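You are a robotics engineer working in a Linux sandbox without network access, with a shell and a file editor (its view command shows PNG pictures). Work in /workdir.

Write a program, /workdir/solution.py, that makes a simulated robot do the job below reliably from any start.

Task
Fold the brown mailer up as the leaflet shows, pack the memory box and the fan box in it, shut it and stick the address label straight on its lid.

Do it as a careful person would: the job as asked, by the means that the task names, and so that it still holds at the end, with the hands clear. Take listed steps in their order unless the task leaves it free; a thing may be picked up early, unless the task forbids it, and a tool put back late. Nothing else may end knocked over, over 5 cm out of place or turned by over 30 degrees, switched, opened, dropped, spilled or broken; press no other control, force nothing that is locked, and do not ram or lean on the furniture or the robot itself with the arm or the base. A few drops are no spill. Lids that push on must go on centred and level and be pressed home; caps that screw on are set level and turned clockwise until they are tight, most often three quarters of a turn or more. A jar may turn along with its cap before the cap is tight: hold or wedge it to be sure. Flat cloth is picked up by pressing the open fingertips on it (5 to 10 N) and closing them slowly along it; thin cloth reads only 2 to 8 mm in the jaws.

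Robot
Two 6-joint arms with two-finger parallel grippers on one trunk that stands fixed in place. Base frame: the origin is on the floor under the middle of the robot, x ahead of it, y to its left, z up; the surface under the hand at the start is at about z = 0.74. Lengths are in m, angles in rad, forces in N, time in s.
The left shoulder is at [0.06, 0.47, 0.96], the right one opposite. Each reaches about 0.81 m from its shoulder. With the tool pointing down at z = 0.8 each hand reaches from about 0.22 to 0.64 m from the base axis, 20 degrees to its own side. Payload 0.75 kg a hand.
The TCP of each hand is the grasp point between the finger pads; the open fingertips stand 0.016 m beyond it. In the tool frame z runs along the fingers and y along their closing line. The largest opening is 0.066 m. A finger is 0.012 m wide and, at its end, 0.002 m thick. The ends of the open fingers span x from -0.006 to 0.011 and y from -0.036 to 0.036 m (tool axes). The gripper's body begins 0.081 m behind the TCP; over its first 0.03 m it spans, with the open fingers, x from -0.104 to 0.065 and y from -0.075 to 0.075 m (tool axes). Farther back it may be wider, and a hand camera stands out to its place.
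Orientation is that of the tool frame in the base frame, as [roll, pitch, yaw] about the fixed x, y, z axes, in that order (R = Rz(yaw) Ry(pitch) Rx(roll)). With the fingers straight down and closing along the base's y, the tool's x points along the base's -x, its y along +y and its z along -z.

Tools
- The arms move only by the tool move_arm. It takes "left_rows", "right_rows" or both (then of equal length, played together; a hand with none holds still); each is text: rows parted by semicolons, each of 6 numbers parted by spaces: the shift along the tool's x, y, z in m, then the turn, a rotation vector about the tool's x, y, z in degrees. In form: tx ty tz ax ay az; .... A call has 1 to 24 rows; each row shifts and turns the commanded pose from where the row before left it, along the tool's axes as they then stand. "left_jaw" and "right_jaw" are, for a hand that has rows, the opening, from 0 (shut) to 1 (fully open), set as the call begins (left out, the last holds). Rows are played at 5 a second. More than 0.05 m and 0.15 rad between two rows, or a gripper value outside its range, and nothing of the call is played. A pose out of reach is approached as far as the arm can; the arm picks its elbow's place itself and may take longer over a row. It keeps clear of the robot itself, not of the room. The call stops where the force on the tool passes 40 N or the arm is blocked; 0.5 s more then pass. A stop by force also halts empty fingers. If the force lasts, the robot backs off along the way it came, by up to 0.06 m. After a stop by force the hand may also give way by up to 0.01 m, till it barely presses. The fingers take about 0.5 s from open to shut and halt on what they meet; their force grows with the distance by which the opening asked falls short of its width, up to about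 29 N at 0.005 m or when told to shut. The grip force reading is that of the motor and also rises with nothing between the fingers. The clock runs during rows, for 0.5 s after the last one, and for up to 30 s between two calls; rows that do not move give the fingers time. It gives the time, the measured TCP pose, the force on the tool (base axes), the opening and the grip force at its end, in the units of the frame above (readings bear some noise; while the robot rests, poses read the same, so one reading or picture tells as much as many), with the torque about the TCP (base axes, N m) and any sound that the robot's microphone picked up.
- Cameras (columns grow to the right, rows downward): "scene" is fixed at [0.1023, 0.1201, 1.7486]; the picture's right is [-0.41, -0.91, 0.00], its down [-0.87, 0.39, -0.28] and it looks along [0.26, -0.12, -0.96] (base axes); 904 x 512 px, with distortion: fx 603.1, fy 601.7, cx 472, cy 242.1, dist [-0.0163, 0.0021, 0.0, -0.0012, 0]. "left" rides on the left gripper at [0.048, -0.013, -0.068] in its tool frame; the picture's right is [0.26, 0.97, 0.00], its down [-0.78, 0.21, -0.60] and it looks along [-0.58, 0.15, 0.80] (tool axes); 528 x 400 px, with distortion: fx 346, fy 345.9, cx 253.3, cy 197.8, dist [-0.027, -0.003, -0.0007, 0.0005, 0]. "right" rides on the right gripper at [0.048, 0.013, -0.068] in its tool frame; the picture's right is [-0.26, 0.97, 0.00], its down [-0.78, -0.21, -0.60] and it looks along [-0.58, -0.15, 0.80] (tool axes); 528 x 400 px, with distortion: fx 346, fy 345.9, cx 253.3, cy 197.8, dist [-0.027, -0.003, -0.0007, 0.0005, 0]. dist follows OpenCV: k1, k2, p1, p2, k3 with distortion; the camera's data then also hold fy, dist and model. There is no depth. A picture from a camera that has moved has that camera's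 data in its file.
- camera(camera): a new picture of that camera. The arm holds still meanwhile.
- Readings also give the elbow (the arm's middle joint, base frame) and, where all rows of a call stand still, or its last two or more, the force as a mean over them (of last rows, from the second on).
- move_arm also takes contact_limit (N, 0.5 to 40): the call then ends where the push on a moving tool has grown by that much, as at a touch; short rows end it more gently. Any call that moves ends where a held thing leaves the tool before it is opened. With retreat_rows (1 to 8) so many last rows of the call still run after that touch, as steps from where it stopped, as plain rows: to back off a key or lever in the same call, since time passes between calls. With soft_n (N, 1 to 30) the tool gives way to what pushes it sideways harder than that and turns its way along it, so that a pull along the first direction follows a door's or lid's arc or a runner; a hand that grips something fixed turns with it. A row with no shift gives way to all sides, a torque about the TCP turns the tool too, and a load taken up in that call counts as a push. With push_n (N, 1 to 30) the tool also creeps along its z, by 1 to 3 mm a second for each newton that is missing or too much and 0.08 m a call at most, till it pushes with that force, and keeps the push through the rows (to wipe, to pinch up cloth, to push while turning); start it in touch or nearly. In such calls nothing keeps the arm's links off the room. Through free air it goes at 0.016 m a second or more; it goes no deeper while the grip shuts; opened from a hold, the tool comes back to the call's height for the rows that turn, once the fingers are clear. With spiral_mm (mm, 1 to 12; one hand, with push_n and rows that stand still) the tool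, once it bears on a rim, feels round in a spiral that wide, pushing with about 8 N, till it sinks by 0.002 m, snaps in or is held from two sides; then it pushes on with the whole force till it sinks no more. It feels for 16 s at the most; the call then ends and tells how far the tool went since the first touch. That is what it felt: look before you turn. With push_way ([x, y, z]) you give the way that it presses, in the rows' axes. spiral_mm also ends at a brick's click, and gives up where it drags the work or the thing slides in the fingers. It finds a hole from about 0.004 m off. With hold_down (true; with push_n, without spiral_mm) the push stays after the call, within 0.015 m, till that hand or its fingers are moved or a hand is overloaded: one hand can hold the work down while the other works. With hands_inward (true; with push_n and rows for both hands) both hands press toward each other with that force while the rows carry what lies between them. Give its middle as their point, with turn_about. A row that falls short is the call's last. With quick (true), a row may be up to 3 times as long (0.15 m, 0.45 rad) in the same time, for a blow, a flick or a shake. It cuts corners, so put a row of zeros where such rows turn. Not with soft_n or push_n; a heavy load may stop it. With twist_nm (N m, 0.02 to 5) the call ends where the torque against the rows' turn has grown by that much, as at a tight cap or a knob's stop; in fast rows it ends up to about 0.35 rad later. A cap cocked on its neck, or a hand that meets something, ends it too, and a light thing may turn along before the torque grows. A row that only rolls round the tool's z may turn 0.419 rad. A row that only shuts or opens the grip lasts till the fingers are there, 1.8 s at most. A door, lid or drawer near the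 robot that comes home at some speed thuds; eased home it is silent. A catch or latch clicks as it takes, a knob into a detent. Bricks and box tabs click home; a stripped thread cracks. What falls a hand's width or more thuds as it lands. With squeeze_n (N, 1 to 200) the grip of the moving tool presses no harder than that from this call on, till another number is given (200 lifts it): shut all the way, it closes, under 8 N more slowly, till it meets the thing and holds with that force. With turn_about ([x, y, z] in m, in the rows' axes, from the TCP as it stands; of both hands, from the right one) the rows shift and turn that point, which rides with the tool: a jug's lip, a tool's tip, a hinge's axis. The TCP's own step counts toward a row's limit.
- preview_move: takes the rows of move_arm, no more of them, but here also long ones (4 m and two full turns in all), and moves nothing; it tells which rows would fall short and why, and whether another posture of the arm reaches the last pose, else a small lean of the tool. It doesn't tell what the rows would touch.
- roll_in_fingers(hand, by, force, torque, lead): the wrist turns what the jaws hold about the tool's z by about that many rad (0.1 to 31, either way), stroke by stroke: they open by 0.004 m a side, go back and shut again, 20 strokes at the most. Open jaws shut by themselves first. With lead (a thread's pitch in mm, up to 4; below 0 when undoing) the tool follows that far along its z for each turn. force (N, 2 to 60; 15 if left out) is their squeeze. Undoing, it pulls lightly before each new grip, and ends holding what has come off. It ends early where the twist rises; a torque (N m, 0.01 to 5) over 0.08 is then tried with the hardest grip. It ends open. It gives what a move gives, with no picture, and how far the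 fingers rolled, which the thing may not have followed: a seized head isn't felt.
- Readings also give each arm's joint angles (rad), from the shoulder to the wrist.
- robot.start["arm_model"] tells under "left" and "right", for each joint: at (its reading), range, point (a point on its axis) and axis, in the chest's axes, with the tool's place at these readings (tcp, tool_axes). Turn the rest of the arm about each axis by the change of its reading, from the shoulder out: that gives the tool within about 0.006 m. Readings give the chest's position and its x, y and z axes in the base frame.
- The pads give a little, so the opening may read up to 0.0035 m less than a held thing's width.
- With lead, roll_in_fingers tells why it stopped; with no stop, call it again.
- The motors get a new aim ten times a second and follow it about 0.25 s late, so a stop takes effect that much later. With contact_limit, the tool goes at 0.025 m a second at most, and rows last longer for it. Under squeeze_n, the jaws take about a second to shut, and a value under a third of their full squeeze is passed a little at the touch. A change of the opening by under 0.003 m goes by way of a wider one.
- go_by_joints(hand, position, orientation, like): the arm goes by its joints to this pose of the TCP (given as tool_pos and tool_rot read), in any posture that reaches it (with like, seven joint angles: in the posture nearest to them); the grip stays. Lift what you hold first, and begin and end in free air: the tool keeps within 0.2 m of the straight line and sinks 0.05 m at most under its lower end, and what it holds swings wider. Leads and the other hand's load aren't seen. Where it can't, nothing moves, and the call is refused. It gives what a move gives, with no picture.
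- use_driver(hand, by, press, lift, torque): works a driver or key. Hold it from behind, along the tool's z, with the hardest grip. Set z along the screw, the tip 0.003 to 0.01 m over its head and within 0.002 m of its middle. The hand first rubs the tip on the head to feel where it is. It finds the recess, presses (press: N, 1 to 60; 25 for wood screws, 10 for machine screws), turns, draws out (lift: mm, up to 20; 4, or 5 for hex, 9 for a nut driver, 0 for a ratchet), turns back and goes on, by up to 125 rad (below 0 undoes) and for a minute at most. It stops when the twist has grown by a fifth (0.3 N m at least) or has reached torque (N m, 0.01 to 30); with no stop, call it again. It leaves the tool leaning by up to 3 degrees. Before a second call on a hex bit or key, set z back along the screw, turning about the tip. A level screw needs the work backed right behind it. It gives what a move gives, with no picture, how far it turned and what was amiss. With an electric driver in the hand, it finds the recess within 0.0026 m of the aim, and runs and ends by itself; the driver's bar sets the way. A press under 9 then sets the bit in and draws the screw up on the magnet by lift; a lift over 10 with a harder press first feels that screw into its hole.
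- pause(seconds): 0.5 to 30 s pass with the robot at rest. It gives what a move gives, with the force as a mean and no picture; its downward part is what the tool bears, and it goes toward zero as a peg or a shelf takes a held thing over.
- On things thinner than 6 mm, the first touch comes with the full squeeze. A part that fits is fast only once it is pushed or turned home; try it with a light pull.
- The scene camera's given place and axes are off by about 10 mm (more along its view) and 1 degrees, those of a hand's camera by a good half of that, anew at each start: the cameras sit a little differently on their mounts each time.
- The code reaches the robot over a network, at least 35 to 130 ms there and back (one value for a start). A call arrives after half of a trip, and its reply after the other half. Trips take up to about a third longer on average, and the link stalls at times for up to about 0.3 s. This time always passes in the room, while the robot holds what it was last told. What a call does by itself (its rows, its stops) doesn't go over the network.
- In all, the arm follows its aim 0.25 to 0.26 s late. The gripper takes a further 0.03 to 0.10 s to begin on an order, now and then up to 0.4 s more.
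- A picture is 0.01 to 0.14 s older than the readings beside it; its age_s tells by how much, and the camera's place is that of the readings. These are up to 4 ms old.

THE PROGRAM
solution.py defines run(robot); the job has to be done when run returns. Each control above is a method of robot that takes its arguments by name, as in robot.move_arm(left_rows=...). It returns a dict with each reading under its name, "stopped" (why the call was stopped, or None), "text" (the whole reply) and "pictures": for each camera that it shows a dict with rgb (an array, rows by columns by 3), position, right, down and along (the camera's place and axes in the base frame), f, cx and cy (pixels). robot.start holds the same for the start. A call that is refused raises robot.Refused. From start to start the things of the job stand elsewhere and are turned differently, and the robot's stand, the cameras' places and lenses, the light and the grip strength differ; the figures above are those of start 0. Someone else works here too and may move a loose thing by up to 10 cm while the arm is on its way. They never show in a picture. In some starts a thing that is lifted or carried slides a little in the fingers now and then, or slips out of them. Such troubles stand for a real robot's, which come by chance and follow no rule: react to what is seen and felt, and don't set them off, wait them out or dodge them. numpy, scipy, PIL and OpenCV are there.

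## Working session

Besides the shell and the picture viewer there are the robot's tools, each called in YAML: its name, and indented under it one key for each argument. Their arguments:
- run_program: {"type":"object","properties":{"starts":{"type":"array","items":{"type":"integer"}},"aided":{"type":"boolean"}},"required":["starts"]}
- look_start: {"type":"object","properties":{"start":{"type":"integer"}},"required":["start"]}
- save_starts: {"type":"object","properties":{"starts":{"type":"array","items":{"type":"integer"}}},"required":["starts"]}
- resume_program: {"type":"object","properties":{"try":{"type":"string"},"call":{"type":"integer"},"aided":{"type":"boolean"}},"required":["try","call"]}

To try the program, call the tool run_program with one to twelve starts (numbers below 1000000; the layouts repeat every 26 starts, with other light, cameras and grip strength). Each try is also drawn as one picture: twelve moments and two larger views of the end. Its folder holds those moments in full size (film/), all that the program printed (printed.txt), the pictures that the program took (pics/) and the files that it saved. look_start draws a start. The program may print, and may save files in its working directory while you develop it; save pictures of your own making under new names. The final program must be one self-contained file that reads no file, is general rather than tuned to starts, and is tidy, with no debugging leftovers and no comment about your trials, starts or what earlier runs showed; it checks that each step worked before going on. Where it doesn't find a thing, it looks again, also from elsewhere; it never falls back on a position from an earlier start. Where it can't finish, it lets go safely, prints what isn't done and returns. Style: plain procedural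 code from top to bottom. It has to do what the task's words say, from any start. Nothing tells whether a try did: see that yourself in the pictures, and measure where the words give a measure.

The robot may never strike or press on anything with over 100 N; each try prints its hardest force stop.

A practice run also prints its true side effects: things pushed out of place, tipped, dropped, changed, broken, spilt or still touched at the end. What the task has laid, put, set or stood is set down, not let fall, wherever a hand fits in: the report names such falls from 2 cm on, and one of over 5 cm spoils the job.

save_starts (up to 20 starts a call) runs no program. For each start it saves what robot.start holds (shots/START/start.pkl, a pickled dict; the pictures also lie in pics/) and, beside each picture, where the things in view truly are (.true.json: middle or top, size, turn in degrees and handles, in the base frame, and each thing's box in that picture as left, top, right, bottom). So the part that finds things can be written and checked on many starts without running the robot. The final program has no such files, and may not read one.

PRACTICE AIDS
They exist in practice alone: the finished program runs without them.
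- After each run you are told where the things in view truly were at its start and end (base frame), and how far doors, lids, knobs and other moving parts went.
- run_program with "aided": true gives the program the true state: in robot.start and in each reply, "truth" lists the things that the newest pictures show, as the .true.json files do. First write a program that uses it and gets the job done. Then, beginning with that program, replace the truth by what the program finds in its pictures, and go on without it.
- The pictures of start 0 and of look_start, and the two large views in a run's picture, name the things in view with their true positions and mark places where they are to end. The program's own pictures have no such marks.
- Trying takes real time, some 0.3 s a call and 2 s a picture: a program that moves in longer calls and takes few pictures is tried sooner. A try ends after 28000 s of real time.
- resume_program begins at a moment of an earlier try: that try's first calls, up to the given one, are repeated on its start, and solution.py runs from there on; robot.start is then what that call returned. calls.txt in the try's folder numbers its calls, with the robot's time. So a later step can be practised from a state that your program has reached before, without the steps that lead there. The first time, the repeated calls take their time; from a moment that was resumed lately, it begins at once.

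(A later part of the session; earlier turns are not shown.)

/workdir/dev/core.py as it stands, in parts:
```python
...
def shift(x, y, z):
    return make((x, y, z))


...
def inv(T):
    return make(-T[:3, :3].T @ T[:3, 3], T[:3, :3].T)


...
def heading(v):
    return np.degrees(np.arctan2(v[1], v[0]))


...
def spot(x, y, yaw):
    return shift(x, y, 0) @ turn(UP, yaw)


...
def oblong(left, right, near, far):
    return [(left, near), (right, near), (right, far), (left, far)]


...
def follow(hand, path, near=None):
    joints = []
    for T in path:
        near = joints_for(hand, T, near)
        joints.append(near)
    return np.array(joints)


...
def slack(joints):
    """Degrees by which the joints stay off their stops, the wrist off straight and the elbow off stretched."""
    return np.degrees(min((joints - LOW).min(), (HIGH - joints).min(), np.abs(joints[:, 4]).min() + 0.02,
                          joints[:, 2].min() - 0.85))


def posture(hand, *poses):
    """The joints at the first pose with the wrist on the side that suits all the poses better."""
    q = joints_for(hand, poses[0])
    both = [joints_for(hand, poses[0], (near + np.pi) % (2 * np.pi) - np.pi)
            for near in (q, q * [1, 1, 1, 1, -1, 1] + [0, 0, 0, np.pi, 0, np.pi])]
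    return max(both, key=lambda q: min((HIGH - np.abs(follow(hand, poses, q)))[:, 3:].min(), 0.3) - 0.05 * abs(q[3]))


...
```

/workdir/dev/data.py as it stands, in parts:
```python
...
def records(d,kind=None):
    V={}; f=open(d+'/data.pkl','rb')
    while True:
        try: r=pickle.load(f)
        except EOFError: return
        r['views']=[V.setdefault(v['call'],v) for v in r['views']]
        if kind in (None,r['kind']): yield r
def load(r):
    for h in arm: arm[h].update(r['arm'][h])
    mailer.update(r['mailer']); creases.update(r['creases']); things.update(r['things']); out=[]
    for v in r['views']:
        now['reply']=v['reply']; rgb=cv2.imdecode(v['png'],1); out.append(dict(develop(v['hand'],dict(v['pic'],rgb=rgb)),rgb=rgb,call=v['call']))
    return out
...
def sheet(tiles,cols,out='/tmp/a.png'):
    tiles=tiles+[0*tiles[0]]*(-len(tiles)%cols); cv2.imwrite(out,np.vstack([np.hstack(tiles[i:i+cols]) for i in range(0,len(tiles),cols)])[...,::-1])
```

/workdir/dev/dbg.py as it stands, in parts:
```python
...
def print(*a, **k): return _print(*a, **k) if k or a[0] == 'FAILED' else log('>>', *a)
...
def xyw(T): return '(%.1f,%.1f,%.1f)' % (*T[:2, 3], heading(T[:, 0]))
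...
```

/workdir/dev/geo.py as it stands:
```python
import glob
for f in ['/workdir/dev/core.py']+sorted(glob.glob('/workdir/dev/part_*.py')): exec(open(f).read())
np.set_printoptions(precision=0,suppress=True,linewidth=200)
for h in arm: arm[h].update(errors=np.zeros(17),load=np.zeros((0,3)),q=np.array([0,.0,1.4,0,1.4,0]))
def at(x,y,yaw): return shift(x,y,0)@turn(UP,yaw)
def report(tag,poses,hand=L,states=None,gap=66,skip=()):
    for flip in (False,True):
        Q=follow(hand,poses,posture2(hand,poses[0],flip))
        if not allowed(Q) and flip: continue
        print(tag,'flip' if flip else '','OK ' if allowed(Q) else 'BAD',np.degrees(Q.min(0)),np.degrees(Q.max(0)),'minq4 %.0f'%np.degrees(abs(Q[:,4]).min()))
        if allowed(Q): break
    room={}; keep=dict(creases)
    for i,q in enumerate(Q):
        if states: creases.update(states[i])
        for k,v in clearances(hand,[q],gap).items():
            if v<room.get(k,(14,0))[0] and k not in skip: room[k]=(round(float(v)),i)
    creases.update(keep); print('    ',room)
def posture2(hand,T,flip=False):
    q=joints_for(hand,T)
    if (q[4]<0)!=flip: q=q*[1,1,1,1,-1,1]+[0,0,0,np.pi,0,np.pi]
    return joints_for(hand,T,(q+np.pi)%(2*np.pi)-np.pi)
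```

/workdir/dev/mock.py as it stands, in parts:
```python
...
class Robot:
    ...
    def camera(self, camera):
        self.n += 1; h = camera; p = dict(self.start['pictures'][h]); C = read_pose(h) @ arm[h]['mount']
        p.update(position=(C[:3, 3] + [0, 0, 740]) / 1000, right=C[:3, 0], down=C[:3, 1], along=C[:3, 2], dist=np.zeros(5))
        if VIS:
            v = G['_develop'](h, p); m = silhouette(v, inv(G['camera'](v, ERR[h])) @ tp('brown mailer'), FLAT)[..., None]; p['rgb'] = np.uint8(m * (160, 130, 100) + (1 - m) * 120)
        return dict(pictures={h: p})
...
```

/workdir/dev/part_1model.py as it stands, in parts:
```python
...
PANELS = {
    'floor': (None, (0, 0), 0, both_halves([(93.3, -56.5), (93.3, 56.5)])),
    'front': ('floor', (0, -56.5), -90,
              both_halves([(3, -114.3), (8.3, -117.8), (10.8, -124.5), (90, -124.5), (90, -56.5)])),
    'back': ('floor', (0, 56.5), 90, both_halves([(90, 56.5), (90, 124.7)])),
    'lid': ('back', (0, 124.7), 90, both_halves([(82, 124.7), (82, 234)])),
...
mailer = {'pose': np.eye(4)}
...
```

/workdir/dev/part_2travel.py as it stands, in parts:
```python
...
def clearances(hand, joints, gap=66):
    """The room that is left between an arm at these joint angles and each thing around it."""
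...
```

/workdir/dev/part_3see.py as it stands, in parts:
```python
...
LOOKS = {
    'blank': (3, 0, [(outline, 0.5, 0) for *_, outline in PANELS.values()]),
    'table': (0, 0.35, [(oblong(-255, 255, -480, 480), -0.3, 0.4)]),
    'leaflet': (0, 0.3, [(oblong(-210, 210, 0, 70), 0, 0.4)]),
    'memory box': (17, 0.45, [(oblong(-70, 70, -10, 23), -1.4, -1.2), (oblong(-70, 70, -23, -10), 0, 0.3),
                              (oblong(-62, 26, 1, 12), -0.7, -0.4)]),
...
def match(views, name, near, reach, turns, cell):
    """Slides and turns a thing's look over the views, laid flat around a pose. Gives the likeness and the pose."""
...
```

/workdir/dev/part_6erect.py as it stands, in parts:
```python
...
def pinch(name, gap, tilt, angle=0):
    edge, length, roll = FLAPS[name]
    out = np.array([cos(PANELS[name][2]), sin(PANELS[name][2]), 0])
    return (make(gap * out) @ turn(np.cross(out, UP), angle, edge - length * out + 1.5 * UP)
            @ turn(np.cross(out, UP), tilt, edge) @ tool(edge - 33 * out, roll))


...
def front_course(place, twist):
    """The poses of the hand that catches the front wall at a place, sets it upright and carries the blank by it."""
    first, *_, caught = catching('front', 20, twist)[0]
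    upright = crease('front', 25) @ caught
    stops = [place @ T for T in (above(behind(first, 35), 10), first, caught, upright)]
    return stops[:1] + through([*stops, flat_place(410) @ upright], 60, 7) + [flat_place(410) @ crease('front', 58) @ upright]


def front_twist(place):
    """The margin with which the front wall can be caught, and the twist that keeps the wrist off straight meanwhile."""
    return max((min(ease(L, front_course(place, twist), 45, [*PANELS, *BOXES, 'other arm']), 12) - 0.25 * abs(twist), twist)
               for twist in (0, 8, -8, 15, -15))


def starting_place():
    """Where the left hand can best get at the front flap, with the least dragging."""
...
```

```bash
cd /workdir && dev/b find_things >/dev/null && cat > /tmp/x.py <<'P'
M = mailer['pose']; P = starting_place()
def marg(place):
    poses = [place @ pinch('front', 0, 0, a) for a in (0, 28, 55)]
    J = follow(L, poses, posture(L, *poses)); c = clearances(L, J)
    return 'slack %.0f' % slack(J), {n: round(float(v)) for n, v in c.items() if n not in PANELS and n != 'table' and v < 15}, '%.0f/%d' % front_twist(place)
if P is not M: print('   ', s, xyw(M), marg(M), '->', xyw(P), marg(P))
if s == 5: print(marg(spot(398,285,-96)), marg(spot(410,285,-96)), marg(spot(410,200,-90)))
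P
dev/m all F X | grep -v " [0-9]*/ [0-9]* {}"
```

```text
    1 (364.0,248.0,-72.0) ('slack 26', {'platform': 5}, '-12/0') -> (430.0,318.0,-72.0) ('slack 21', {}, '8/0')
    0 (372.0,244.0,-90.0) ('slack 22', {}, '-12/0') -> (430.0,278.0,-90.0) ('slack 17', {}, '10/0')
    3 (366.0,288.0,-98.0) ('slack 24', {}, '-12/0') -> (430.0,308.0,-98.0) ('slack 17', {}, '10/0')
    4 (346.0,212.0,-74.0) ('slack 26', {'platform': -7}, '-12/0') -> (430.0,385.0,-74.0) ('slack 22', {}, '10/0')
    5 (384.0,199.0,-90.0) ('slack 18', {}, '-12/0') -> (430.0,318.0,-90.0) ('slack 18', {}, '8/0')
('slack 20', {}, '-8/0') ('slack 19', {}, '4/0') ('slack 15', {}, '1/0')
    6 (408.0,241.0,-68.0) ('slack 22', {}, '2/8') -> (430.0,228.0,-68.0) ('slack 18', {}, '8/0')
    9 (406.0,350.0,-65.0) ('slack 26', {}, '5/15') -> (430.0,385.0,-65.0) ('slack 23', {}, '10/0')
    10 (400.0,376.0,-106.0) ('slack 22', {}, '4/0') -> (410.0,355.0,-106.0) ('slack 20', {}, '8/8')
    11 (388.0,398.0,-84.0) ('slack 22', {}, '-12/0') -> (430.0,385.0,-84.0) ('slack 20', {}, '10/0')
    12 (314.0,224.0,-87.0) ('slack 26', {'platform': -12}, '-12/0') -> (430.0,308.0,-87.0) ('slack 18', {}, '10/0')
    13 (327.0,325.0,-94.0) ('slack 19', {'platform': -7}, '-14/8') -> (430.0,325.0,-94.0) ('slack 18', {}, '10/0')
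    14 (364.0,230.0,-73.0) ('slack 25', {'platform': 5}, '-12/0') -> (430.0,318.0,-73.0) ('slack 21', {}, '8/0')
    15 (359.0,376.0,-85.0) ('slack 20', {'platform': 3}, '-14/8') -> (430.0,368.0,-85.0) ('slack 20', {}, '10/0')
    18 (399.0,343.0,-84.0) ('slack 24', {}, '-12/0') -> (430.0,338.0,-84.0) ('slack 20', {}, '10/0')
    20 (356.0,236.0,-77.0) ('slack 25', {'platform': -2}, '-12/0') -> (430.0,288.0,-77.0) ('slack 19', {}, '8/0')
    21 (353.0,404.0,-97.0) ('slack 19', {'platform': 4}, '-33/15') -> (430.0,415.0,-97.0) ('slack 20', {}, '8/8')
    22 (404.0,285.0,-58.0) ('slack 26', {}, '7/8') -> (410.0,278.0,-58.0) ('slack 25', {}, '10/0')
    23 (391.0,336.0,-102.0) ('slack 22', {}, '-10/0') -> (430.0,355.0,-102.0) ('slack 18', {}, '8/8')
    25 (404.0,244.0,-95.0) ('slack 17', {}, '-3/0') -> (430.0,258.0,-95.0) ('slack 15', {}, '8/0')
```

```bash
cd /workdir && for d in runs/065* runs/067* runs/068*; do s=${d##*start}; echo -n "${d:5} L$((s%26)): "; sed -n '/MARK make_room/,/slid\|ground/p' $d/log.txt | grep -E "look|Trying" | head -4 | sed -E 's/.*moved (\([^)]*\)).*/\1/; s/>> Trying again: (.{20}).*/\1/' | tr '\n' ' '; echo; done | grep -v ": $"; grep -n "drag(" dev/part_*.py
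```

```text
065_start52 L0: (-3.7,4.2,0.6) 
065_start55 L3: (-0.0,-4.2,0.5) 
065_start62 L10: (6.2,1.2,0.1) 
065_start64 L12: (0.2,1.1,1.9) 
065_start73 L21: (4.8,-1.6,1.7) 
067_start79 L1: (-1.9,0.7,1.1) 
067_start82 L4: (11.6,-10.1,-0.2) 
067_start83 L5: (39.1,-31.8,-5.7) stopped in row 5 (le (-0.3,-0.1,0.0) stopped in row 5 (le 
067_start84 L6: (-0.3,0.5,-0.0) 
067_start87 L9: (-0.2,1.2,-0.0) 
067_start88 L10: (5.0,1.7,0.1) 
067_start89 L11: (-0.9,-3.0,-0.4) 
067_start90 L12: (1.3,-0.4,1.7) 
068_start106 L2: (11.3,5.2,0.6) 
068_start110 L6: (-0.3,-0.1,0.1) 
068_start79 L1: (-0.9,2.0,1.3) 
068_start83 L5: (37.8,-32.5,-6.9) stopped in row 5 (le (-0.2,-0.1,0.0) stopped in row 5 (le 
068_start91 L13: (8.5,-18.4,3.0) (-3.8,2.3,0.5) 
068_start92 L14: (-1.7,3.1,1.2) 
068_start93 L15: (-1.0,-7.4,1.2) 
068_start96 L18: (0.9,-8.3,0.0) 
dev/part_6erect.py:54:def drag(place):
dev/part_6erect.py:272:                drag(place)
```

```bash
cd /workdir && ls runs/068_start83/pics | grep png | tail -16 | tr '\n' ' '; python3 - <<'P'
import cv2,glob,numpy as np
fs=sorted(glob.glob('runs/068_start83/pics/*left.png'))[-6:]
im=[cv2.imread(f) for f in fs]
cv2.imwrite('/tmp/a.png',np.vstack([np.hstack(im[:3]),np.hstack(im[3:])]))
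P
```

```text
108_right.png 123_left.png 127_left.png 142_left.png 145_left.png 160_left.png 163_left.png 177_left.png 180_left.png 193_left.png 197_left.png 211_left.png 214_left.png 229_left.png 232_left.png 233_scene.png 
```

View /tmp/a.png

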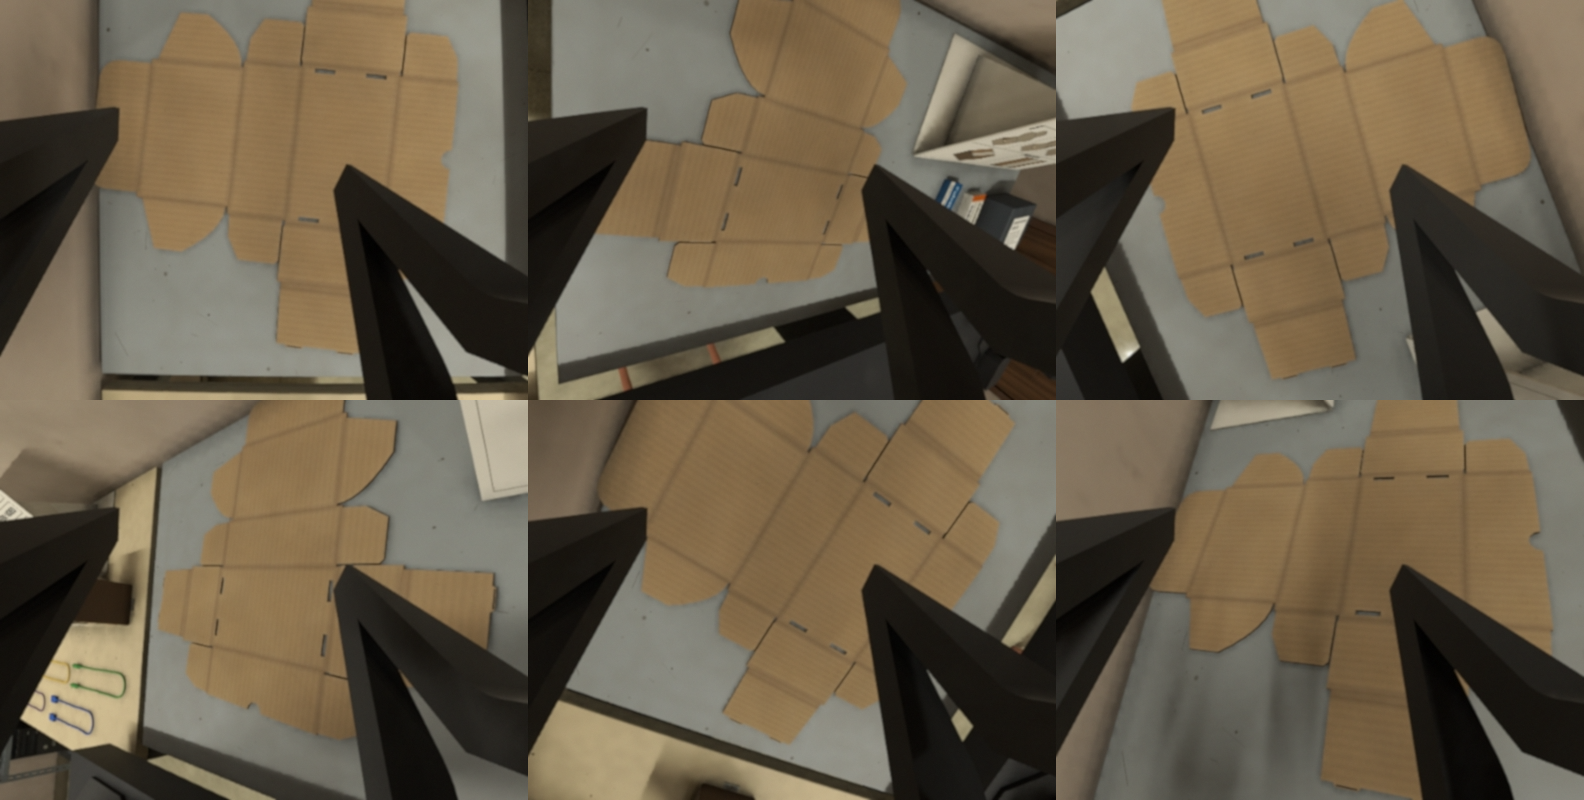

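```bash
cd /workdir; for d in runs/065* runs/067* runs/068*; do s=${d##*start}; echo "L$((s%26)) $(grep -oE 'table 0.*' $d/log.txt | head -1)"; done | sort -V | tr '\n' ';'; echo; sed -n '1,/^def viewpoints/p' dev/part_3see.py
```

```text
L0 table 0.75 (490.0,115.0,0.0);L1 table 0.52 (485.0,75.0,1.0);L1 table 0.59 (485.0,70.0,1.0);L2 table 0.48 (595.0,220.0,0.0);L2 table 0.72 (595.0,220.0,0.0);L3 table 0.65 (530.0,120.0,0.0);L4 table 0.64 (480.0,170.0,1.0);L5 table 0.49 (470.0,75.0,0.0);L5 table 0.51 (465.0,75.0,0.0);L6 table 0.64 (530.0,70.0,0.0);L6 table 0.68 (535.0,70.0,0.0);L7 table 0.84 (540.0,165.0,0.0);L7 table 0.85 (540.0,165.0,0.0);L7 table 0.87 (540.0,165.0,0.0);L8 table 0.62 (490.0,130.0,1.0);L8 table 0.64 (490.0,125.0,1.0);L9 table 0.66 (535.0,165.0,-1.0);L10 table 0.72 (485.0,165.0,-1.0);L10 table 0.73 (485.0,165.0,-1.0);L11 table 0.81 (480.0,220.0,0.0);L12 table 0.57 (485.0,115.0,-1.0);L12 table 0.60 (485.0,115.0,-1.0);L13 table 0.64 (485.0,170.0,0.0);L14 table 0.76 (485.0,70.0,0.0);L15 table 0.73 (485.0,125.0,0.0);L16 table 0.82 (535.0,165.0,0.0);L16 table 0.84 (535.0,165.0,0.0);L16 table 0.87 (535.0,165.0,0.0);L18 table 0.68 (480.0,125.0,1.0);L19 table 0.63 (540.0,165.0,-1.0);L21 table 0.68 (480.0,220.0,0.0);L24 table 0.65 (540.0,220.0,0.0);


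# ---------------------------------------------------------------- seeing

def project(view, T, points):
    p = apply(T, points)
    return p[:, :2] / np.maximum(p[:, 2:], 8) @ view['lens'][:2, :2] + view['lens'][:2, 2]


def fill(image, pixels, value):
    cv2.fillConvexPoly(image, cv2.convexHull(np.int32(np.rint(16 * pixels))), value, shift=4)


def camera(view, errors=None):
    return true_pose(view['hand'], view['q'], errors) @ mount(view['hand'], errors)


def develop(hand, picture):
    """A picture as warmth (red over blue) and whiteness, both as logarithms, and where no arm hides it."""
    lens = np.array([[picture['f'], 0, picture['cx']], [0, picture['fy'], picture['cy']], [0, 0, 1]])
    rgb = cv2.undistort(np.float32(picture['rgb']), lens, np.array(picture['dist'], float))
    red, _, blue = cv2.split(np.log(cv2.GaussianBlur(rgb, (0, 0), 0.7) + 2))
    view = {'hand': hand, 'lens': lens, 'colour': np.dstack([red - blue, np.minimum(red, blue)]),
            'q': backward(hand, stated_pose(picture) @ inv(arm[hand]['mount']), read_joints(hand))}
    view['brown'] = view['colour'] @ np.float32([1, 0.15])
    seen = np.ones(red.shape, np.uint8)
    for sign in (1, -1):
        fill(seen, project(view, inv(mount(hand)), (FINGER + (0, width(hand) / 2, 0)) * (1, sign, 1)), 0)
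    other = apply(inv(camera(view)), arm_points(OTHER[hand], read_joints(OTHER[hand]), width(OTHER[hand])))
    for pixel, depth in zip(project(view, np.eye(4), other), other[:, 2]):
        if depth > 30:
            cv2.circle(seen, (int(pixel[0]), int(pixel[1])), int(12 * lens[0, 0] / depth), 0, -1)
    margin = 21 if 'brown' in mailer else 41
    view['seen'] = np.float32(cv2.erode(seen, np.ones((margin, margin), np.uint8)))
    return view


TABLE_HALF = (255, 480)

# How things look from above: the height of their top, the likeness that counts as finding them,
# and patches with their warmth and whiteness over those of the table.
LOOKS = {
    'blank': (3, 0, [(outline, 0.5, 0) for *_, outline in PANELS.values()]),
    'table': (0, 0.35, [(oblong(-255, 255, -480, 480), -0.3, 0.4)]),
    'leaflet': (0, 0.3, [(oblong(-210, 210, 0, 70), 0, 0.4)]),
    'memory box': (17, 0.45, [(oblong(-70, 70, -10, 23), -1.4, -1.2), (oblong(-70, 70, -23, -10), 0, 0.3),
                              (oblong(-62, 26, 1, 12), -0.7, -0.4)]),
    'fan box': (22, 0.47, [(oblong(-47.5, -35, -26, 26), 1.8, -1.5), (oblong(-35, 47.5, -26, 26), 0.1, 0.6)]),
    'feeder': (75, 0.55, [(oblong(-38, 38, -57, 57), 0, 0.7), (oblong(-26, 26, -46, -24), 0, 0.3)]),
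    'label': (0, 0.4, [(oblong(-38, 38, -57, 57), -0.5, 0.7), (oblong(-26, 26, -46, -24), -0.5, 0.3)])}


def contrast(colour, seen):
    def blur(image):
        return cv2.GaussianBlur(image, (0, 0), 2.5)

    seen = np.dstack([seen, seen])
    return np.tanh((colour - blur(colour * seen) / (blur(seen) + 1e-4)) * np.float32([4, 6])) * seen


def match(views, name, near, reach, turns, cell):
    """Slides and turns a thing's look over the views, laid flat around a pose. Gives the likeness and the pose."""
    height, _, patches = LOOKS[name]
    r = int(max(np.hypot(*corner) for outline, *_ in patches for corner in outline) / cell) + 6
    n = r + np.int32(np.broadcast_to(reach, 2) / cell)
    drawing = np.zeros((10 * r + 5, 10 * r + 5, 2), np.float32)
    for outline, *colour in patches:
        fill(drawing, 5 * (np.array(outline) / cell + r) + 2, colour)
    drawing = cv2.resize(drawing, (2 * r + 1,) * 2, interpolation=cv2.INTER_AREA)
    drawing = contrast(drawing, np.ones_like(drawing[..., 0]))
    flat, count = 0, 0
    for view in views:
        warp = view['lens'] @ (inv(camera(view)) @ near @ shift(*-n * cell, height))[:3, [0, 1, 3]]
        colour, seen = (cv2.warpPerspective(view[key], warp * (cell, cell, 1), 2 * n + 1,
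                                            flags=cv2.WARP_INVERSE_MAP + cv2.INTER_LINEAR) for key in ('colour', 'seen'))
        seen = np.float32(seen > 0.99)
        flat, count = flat + contrast(colour, seen), count + seen
    flat /= np.maximum(count, 1)[..., None]
    found = []
    for angle in turns:
        turned = cv2.warpAffine(drawing, cv2.getRotationMatrix2D((r, r), -float(angle), 1), (2 * r + 1,) * 2)
        _, score, _, place = cv2.minMaxLoc(cv2.matchTemplate(flat, turned, cv2.TM_CCORR))
        found.append((score / np.linalg.norm(turned) / np.linalg.norm(drawing), *(np.array(place) + r - n) * cell, angle))
    score, *place = max(found)
    return score, near @ spot(*place)


def search(views, name, near, reach, swing=180):
    score, rough = match(views, name, near, reach, np.arange(-swing, swing + 1, 6), 3)
    return score, match(views, name, rough, 9, np.arange(-6, 6.1, 0.5), 1)[1]


def rim(outline):
    """Points along a panel's edges, with the way that leads out of it."""
    points = []
    for a, b in zip(solid(outline, 0), np.roll(solid(outline, 0), -1, 0)):
        points += [(a + t * unit(b - a), np.cross(unit(b - a), UP)) for t in np.arange(2, np.linalg.norm(b - a) - 1, 4)]
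    return np.array([(p, out) for p, out in points if abs(p[0]) < 233 or not 18 < abs(p[1]) < 41]).transpose(1, 0, 2)


RIMS = {name: rim(outline) for name, (*_, outline) in PANELS.items()}
BLANK = np.vstack([points[::3] for points, _ in RIMS.values()])


def silhouette(view, T, angles):
    mask = np.zeros_like(view['seen'])
    for name in PANELS:
        fill(mask, project(view, T @ panel(angles, name), SLABS[name]), 1)
    return mask


def sample(image, pixels, order=1):
    return map_coordinates(image, [pixels[..., 1], pixels[..., 0]], order=order)


def edges(view, T, angles, reach):
    """Pairs points on the outline of the mailer, at T in the camera's frame, with the strongest edge of card nearby."""
    mask, pairs = silhouette(view, T, angles), []
    steps = np.arange(-reach - 1.5, reach + 1.6, 0.25)
    view['sought'] = 0
    for name, (points, out) in RIMS.items():
        P = T @ panel(angles, name)
        across = (project(view, P, points + np.cross(UP, out)) - project(view, P, points)) @ [[0, -1], [1, 0]]
        across /= np.linalg.norm(across, axis=1)[:, None] + 1e-9
        across, points = np.r_[across, -across], np.r_[points, points]
        upper = ((project(view, P, points + UP) - project(view, P, points)) * across).sum(1) > 0
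        points = points + 3 * UP * upper[:, None]
        pixels = project(view, P, points)[:, None]
        free = ((sample(mask, pixels + across[:, None] * [[2.5], [5]], 0).max(1) == 0)
                & (sample(view['seen'], pixels + across[:, None] * steps[[0, -1], None], 0).min(1) > 0))
        points, across = points[free], across[free]
        lines = pixels[free] + across[:, None] * steps[:, None]
        warmth = np.minimum(sample(view['brown'], lines), mailer.get('brown', np.inf))
        drop = warmth[:, :-12] - warmth[:, 12:] + warmth[:, 3:-9] - warmth[:, 9:-3]
        good = drop.max(1) > 0.2
        pairs.append((name, points[good], across[good], lines[good, 6 + drop[good].argmax(1)]))
        view['sought'] += len(points)
    return pairs


def misfit(view, T, angles, pairs):
    return np.concatenate([((project(view, T @ panel(angles, name), points) - found) * across).sum(1)
                           for name, points, across, found in pairs])


# ---------------------------------------------------------------- choosing where to look from

dice = np.random.default_rng(0)


def gaze(hand, eye, ray, roll):
    """The hand's pose with its camera at eye and the ray in the part of the picture that the fingers leave free."""
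    C = tool(eye, roll, np.degrees(np.arccos(-unit(ray)[2])), heading(ray))
    return C @ turn((1, 0, 0), -8) @ turn((0, 1, 0), 3 * SIDE[hand]) @ inv(mount(hand))


def in_sight(hand, T, points):
    p = apply(inv(T @ mount(hand)), points)
    x, y = (p[:, :2] / np.maximum(p[:, 2:], 1)).T
    return np.mean((np.abs(x) < 0.7) & (np.abs(y) < 0.54) & ((y < -0.22 - 0.25 * SIDE[hand] * x) | (np.abs(x) < 0.27)))


def viewpoints(hand, points, distances, tilt, count):
```

```bash
cd /workdir && python3 - <<'P'
import json,cv2,numpy as np
T=json.load(open('dev/tables.json')); Lf=json.load(open('dev/leaflets.json'))
print([(s,T[s][0],round(Lf[s][0]-T[s][0]),round(Lf[s][1]-T[s][1])) for s in T])
im=[]
for s in range(26):
    i=cv2.resize(cv2.imread(f'shots/{s}/pics/000_scene.png'),(317,180),interpolation=cv2.INTER_AREA); cv2.putText(i,str(s),(4,22),0,.8,(0,255,255),2); im.append(i)
im+=[im[0]*0]*4
cv2.imwrite('/tmp/a.png',np.vstack([np.hstack(im[i:i+5]) for i in range(0,30,5)]))
P
```

```text
[('0', 485, 60, -245), ('1', 485, 22, -231), ('2', 585, 50, -250), ('3', 535, 25, -240), ('4', 485, 58, -255), ('5', 485, -9, -231), ('6', 535, 55, -221), ('7', 535, 58, -253), ('8', 485, 22, -251), ('9', 535, 60, -220), ('10', 485, 32, -247), ('11', 485, 90, -260), ('12', 485, 20, -285), ('13', 485, 58, -255), ('14', 485, 50, -200), ('15', 485, -10, -247), ('16', 535, 57, -258), ('17', 485, 37, -249), ('18', 485, -15, -251), ('19', 535, 20, -290), ('20', 485, 13, -267), ('21', 485, 41, -245), ('22', 485, 90, -250), ('23', 535, 65, -250), ('24', 535, 95, -325), ('25', 535, 25, -245)]
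```

View /tmp/a.png

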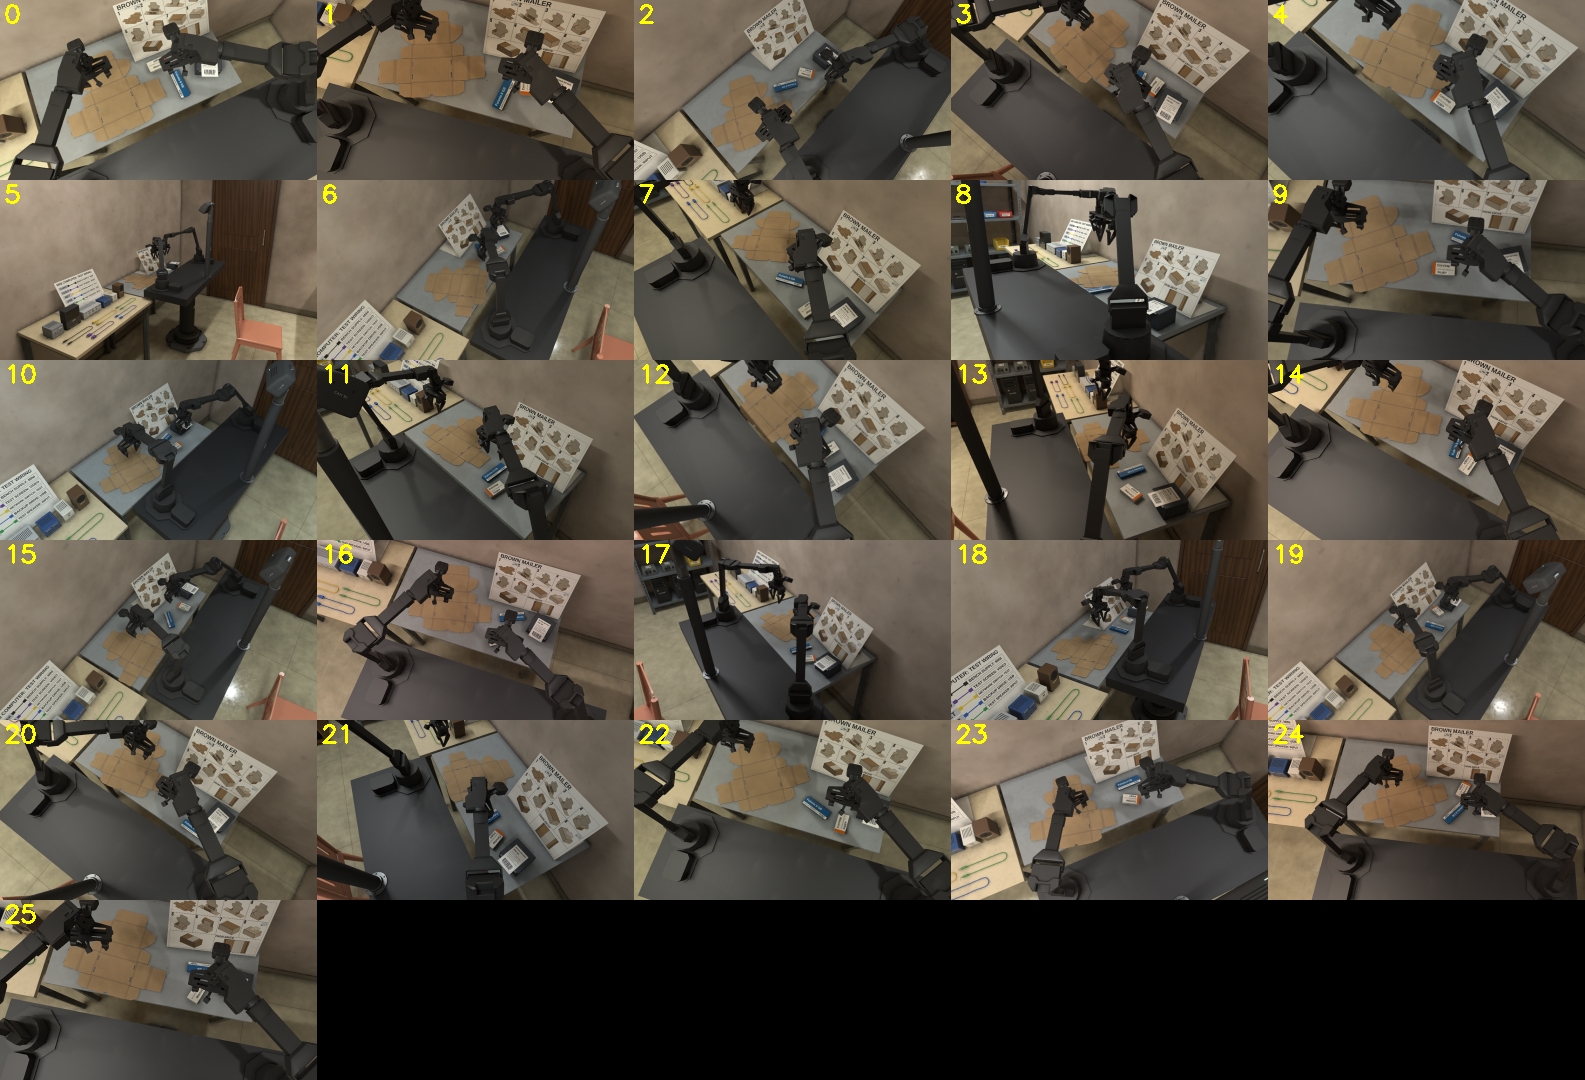

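```bash
cd /workdir && cat dev/data.py | head -24; cat dev/top.py; cat > /tmp/x.py <<'P'
for place in [spot(394,288,-90), spot(394,199,-90), spot(394,240,-90)]:
  for tw in (0,8,-8,15,-15):
    poses = front_course(place, tw); J = follow(L, poses, posture(L, *poses))
    print(xyw(place), tw, 'slack %.0f' % slack(J), [(i, {n: round(float(v)) for n, v in clearances(L, [q], 45).items() if n not in PANELS and n != 'table' and v < 6}) for i, q in enumerate(J)][:4])
P
dev/m 5 F X
```

```text
exec(open('/workdir/dev/geo.py').read())
import pickle,sys,time
np.set_printoptions(precision=1)
def log(*a,**k): pass
def keep(*a,**k): pass
def xyw(T): return '(%.1f,%.1f,%.1f)' % (*T[:2, 3], heading(T[:, 0]))
def short(n): return ''.join(w[0] for w in n.split())
def records(d,kind=None):
    V={}; f=open(d+'/data.pkl','rb')
    while True:
        try: r=pickle.load(f)
        except EOFError: return
        r['views']=[V.setdefault(v['call'],v) for v in r['views']]
        if kind in (None,r['kind']): yield r
def load(r):
    for h in arm: arm[h].update(r['arm'][h])
    mailer.update(r['mailer']); creases.update(r['creases']); things.update(r['things']); out=[]
    for v in r['views']:
        now['reply']=v['reply']; rgb=cv2.imdecode(v['png'],1); out.append(dict(develop(v['hand'],dict(v['pic'],rgb=rgb)),rgb=rgb,call=v['call']))
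    return out
def true_thing(r,n):
    t=r['T'][n]; return r['G']@spot(t['centre'][0]*1000,t['centre'][1]*1000,t['yaw'])
def sheet(tiles,cols,out='/tmp/a.png'):
    tiles=tiles+[0*tiles[0]]*(-len(tiles)%cols); cv2.imwrite(out,np.vstack([np.hstack(tiles[i:i+cols]) for i in range(0,len(tiles),cols)])[...,::-1])
import pickle,numpy as np,cv2,sys
tiles=[]
for s in map(int,sys.argv[1:]):
    d=pickle.load(open(f'shots/{s}/start.pkl','rb'))['pictures']['scene']
    X,Y=np.meshgrid(np.arange(.9,.1,-.0033),np.arange(.9,-.55,-.0033),indexing='ij'); P=np.stack([X,Y,X*0+.74],-1)-d['position']
    z=P@d['along']; u=d['f']*(P@d['right'])/z+d['cx']; v=d['f']*(P@d['down'])/z+d['cy']
    t=cv2.remap(d['rgb'],u.astype(np.float32),v.astype(np.float32),cv2.INTER_LINEAR)
    for x in np.arange(.2,.9,.1):
        for y in np.arange(-.5,.9,.1): cv2.circle(t,(int((.9-y)/.0033),int((.9-x)/.0033)),2 if abs(y)<.01 or abs(x-.4)<.01 else 1,(255,0,0),-1)
    cv2.putText(t,str(s),(5,20),0,.7,(0,255,0),2); tiles.append(t)
cv2.imwrite('/tmp/a.png',np.vstack([np.hstack(tiles[i:i+4]) for i in range(0,len(tiles),4)])[...,::-1])
5  17/ 1 {}
(394.0,288.0,-90.0) 0 slack 8 [(0, {'platform': 4}), (1, {'platform': -12}), (2, {}), (3, {})]
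(394.0,288.0,-90.0) 8 slack 6 [(0, {'platform': 0}), (1, {'platform': -12}), (2, {}), (3, {})]
(394.0,288.0,-90.0) -8 slack 9 [(0, {'platform': 1}), (1, {'platform': -12}), (2, {}), (3, {})]
(394.0,288.0,-90.0) 15 slack 5 [(0, {'platform': -5}), (1, {'platform': -12}), (2, {}), (3, {})]
(394.0,288.0,-90.0) -15 slack 7 [(0, {'platform': -3}), (1, {'platform': -12}), (2, {}), (3, {})]
(394.0,199.0,-90.0) 0 slack 8 [(0, {'platform': 4}), (1, {'platform': -12}), (2, {}), (3, {})]
(394.0,199.0,-90.0) 8 slack 6 [(0, {'platform': 0}), (1, {'platform': -12}), (2, {}), (3, {})]
(394.0,199.0,-90.0) -8 slack 9 [(0, {'platform': 1}), (1, {'platform': -12}), (2, {}), (3, {})]
(394.0,199.0,-90.0) 15 slack 5 [(0, {'platform': -5}), (1, {'platform': -12}), (2, {}), (3, {})]
(394.0,199.0,-90.0) -15 slack 8 [(0, {'platform': -3}), (1, {'platform': -12}), (2, {}), (3, {})]
(394.0,240.0,-90.0) 0 slack 8 [(0, {'platform': 4}), (1, {'platform': -12}), (2, {}), (3, {})]
(394.0,240.0,-90.0) 8 slack 6 [(0, {'platform': 0}), (1, {'platform': -12}), (2, {}), (3, {})]
(394.0,240.0,-90.0) -8 slack 9 [(0, {'platform': 1}), (1, {'platform': -12}), (2, {}), (3, {})]
(394.0,240.0,-90.0) 15 slack 5 [(0, {'platform': -5}), (1, {'platform': -12}), (2, {}), (3, {})]
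(394.0,240.0,-90.0) -15 slack 6 [(0, {'platform': -3}), (1, {'platform': -12}), (2, {}), (3, {})]
```

```bash
cd /workdir && cat > /tmp/t.py <<'P'
exec(open('/workdir/dev/data.py').read())
tiles=[]
for d in ['runs/068_start83','runs/067_start83','runs/068_start79','runs/068_start106']:
    rs=list(records(d)); last=next(r for r in rs if r['kind']!='sight'); vs=[]
    for r in rs:
        if r['kind']=='sight': vs+=load(r)
    load(last); mailer.pop('brown')
    acc=0;cnt=0;con=0
    for v in vs[1:]:
        warp=v['lens']@(inv(camera(v))@shift(100,-400,0))[:3,[0,1,3]]
        c,s,col=(cv2.warpPerspective(np.float32(v[k]),warp*(2.5,2.5,1),(340,480),flags=cv2.WARP_INVERSE_MAP+1) for k in('rgb','seen','colour'))
        acc=acc+c*s[...,None];cnt=cnt+s
    t=np.uint8(acc/np.maximum(cnt,1)[...,None])
    for x in range(200,950,100): cv2.putText(t,str(x//100),(int((x-100)/2.5)-4,12),0,.4,(255,0,0),1)
    tiles.append(t)
sheet(tiles,4)
P
python3 /tmp/t.py
```

```text
(no output)
```

View /tmp/a.png

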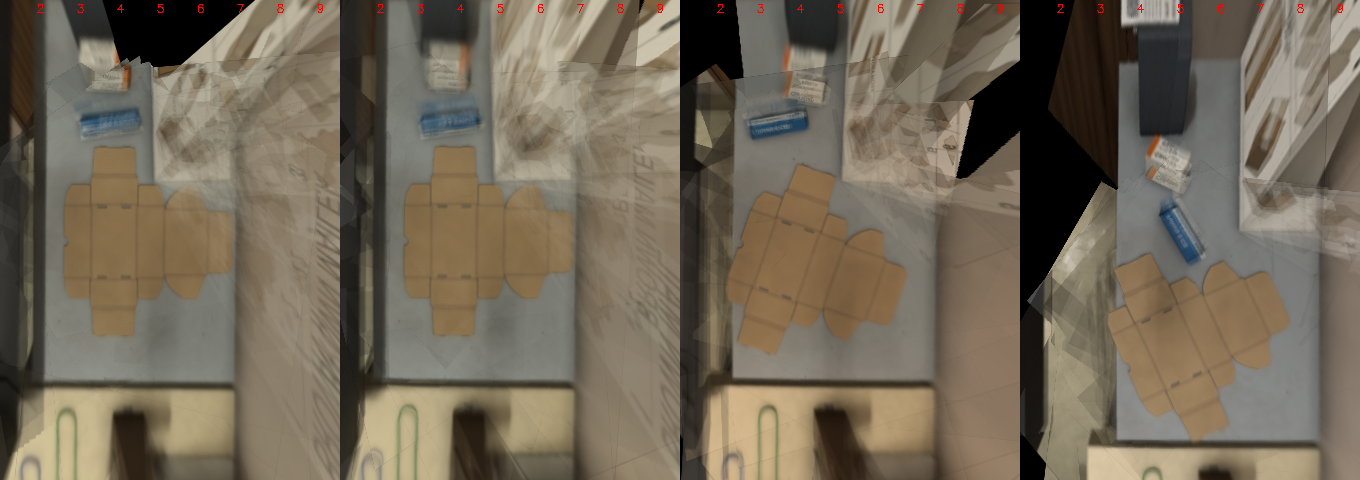

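```bash
cd /workdir && cat > /tmp/t.py <<'P'
exec(open('/workdir/dev/data.py').read())
import glob,json
TB=json.load(open('dev/tables.json')); TB['5'][0]=435; json.dump(TB,open('dev/tables.json','w'))
for d in sorted(glob.glob('runs/06[578]_*')):
    rs=list(records(d)); last=next(r for r in rs if r['kind']!='sight'); vs=[]
    for r in rs:
        if r['kind']=='sight': vs+=load(r)
    load(last); mailer.pop('brown'); s=int(d.split('start')[1])%26; out=[]
    for c in ((-.3,0),(-.3,.06),(-.3,.12)):
        LOOKS['table']=(0,0,[(oblong(-255,255,-480,480),*c)])
        sc,T=match(vs[1:],'table',spot(500,160,0),140,np.arange(-2,3),5); out.append('%.2f(%d,%d,%.0f)'%(sc,T[0,3]-TB[str(s)][0],T[1,3]-TB[str(s)][1],heading(T[:,0])))
    print(s,*out,end=' | ')
P
python3 /tmp/t.py
```

```text
0 0.66(5,0,0) 0.97(5,0,0) 1.07(5,-5,0) | 3 0.46(-5,5,0) 0.77(-5,0,0) 0.89(-5,0,0) | 7 0.71(5,0,0) 1.11(5,0,0) 1.24(5,0,0) | 10 0.60(0,-5,-1) 0.94(0,-5,-1) 1.05(0,-5,-1) | 12 0.45(0,0,-1) 0.72(0,0,-1) 0.82(0,-5,-1) | 16 0.69(0,0,0) 1.09(0,0,0) 1.22(0,-5,0) | 21 0.53(-5,5,0) 0.83(-5,0,0) 0.95(-5,0,0) | 24 0.42(5,0,0) 0.75(5,0,0) 0.88(5,0,0) | 1 0.38(5,5,1) 0.63(5,5,1) 0.72(5,5,1) | 2 0.32(10,5,0) 0.55(10,0,0) 0.64(10,0,0) | 4 0.47(-5,5,0) 0.75(-5,5,0) 0.86(-5,0,1) | 5 0.37(0,5,1) 0.47(0,5,1) 0.59(35,5,0) | 6 0.51(-5,5,0) 0.79(-5,0,0) 0.90(-5,0,0) | 7 0.67(5,0,0) 1.04(5,0,0) 1.17(5,-5,0) | 8 0.49(5,10,1) 0.79(5,10,1) 0.90(5,10,1) | 9 0.51(0,0,-1) 0.81(0,-5,-1) 0.93(0,-5,-1) | 10 0.66(0,0,-1) 0.97(0,-5,-1) 1.07(0,-5,-1) | 11 0.75(-5,0,0) 1.10(-5,0,0) 1.20(-5,0,0) | 12 0.46(0,0,-1) 0.71(0,0,-1) 0.80(0,0,-1) | 16 0.62(0,0,0) 0.99(0,-5,0) 1.13(0,-5,0) | 2 0.59(10,5,0) 0.91(10,5,0) 1.02(10,5,0) | 6 0.49(0,5,0) 0.81(0,0,0) 0.93(0,0,0) | 8 0.45(5,10,1) 0.76(5,10,1) 0.87(5,10,1) | 1 0.43(0,5,0) 0.68(0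,5,1) 0.80(0,0,1) | 5 0.37(0,10,0) 0.46(0,5,0) 0.60(30,5,0) | 7 0.70(5,0,0) 1.08(5,0,0) 1.20(5,0,0) | 13 0.46(0,5,0) 0.75(0,5,0) 0.86(0,0,0) | 14 0.55(0,0,0) 0.92(0,0,0) 1.05(0,0,0) | 15 0.59(0,5,0) 0.93(0,5,0) 1.04(0,5,0) | 16 0.62(0,0,0) 1.00(0,0,0) 1.15(0,-5,0) | 18 0.47(-5,5,1) 0.80(-5,5,1) 0.93(-5,5,1) | 19 0.44(5,-5,-1) 0.75(5,-5,-1) 0.87(5,-5,-1) | 
```

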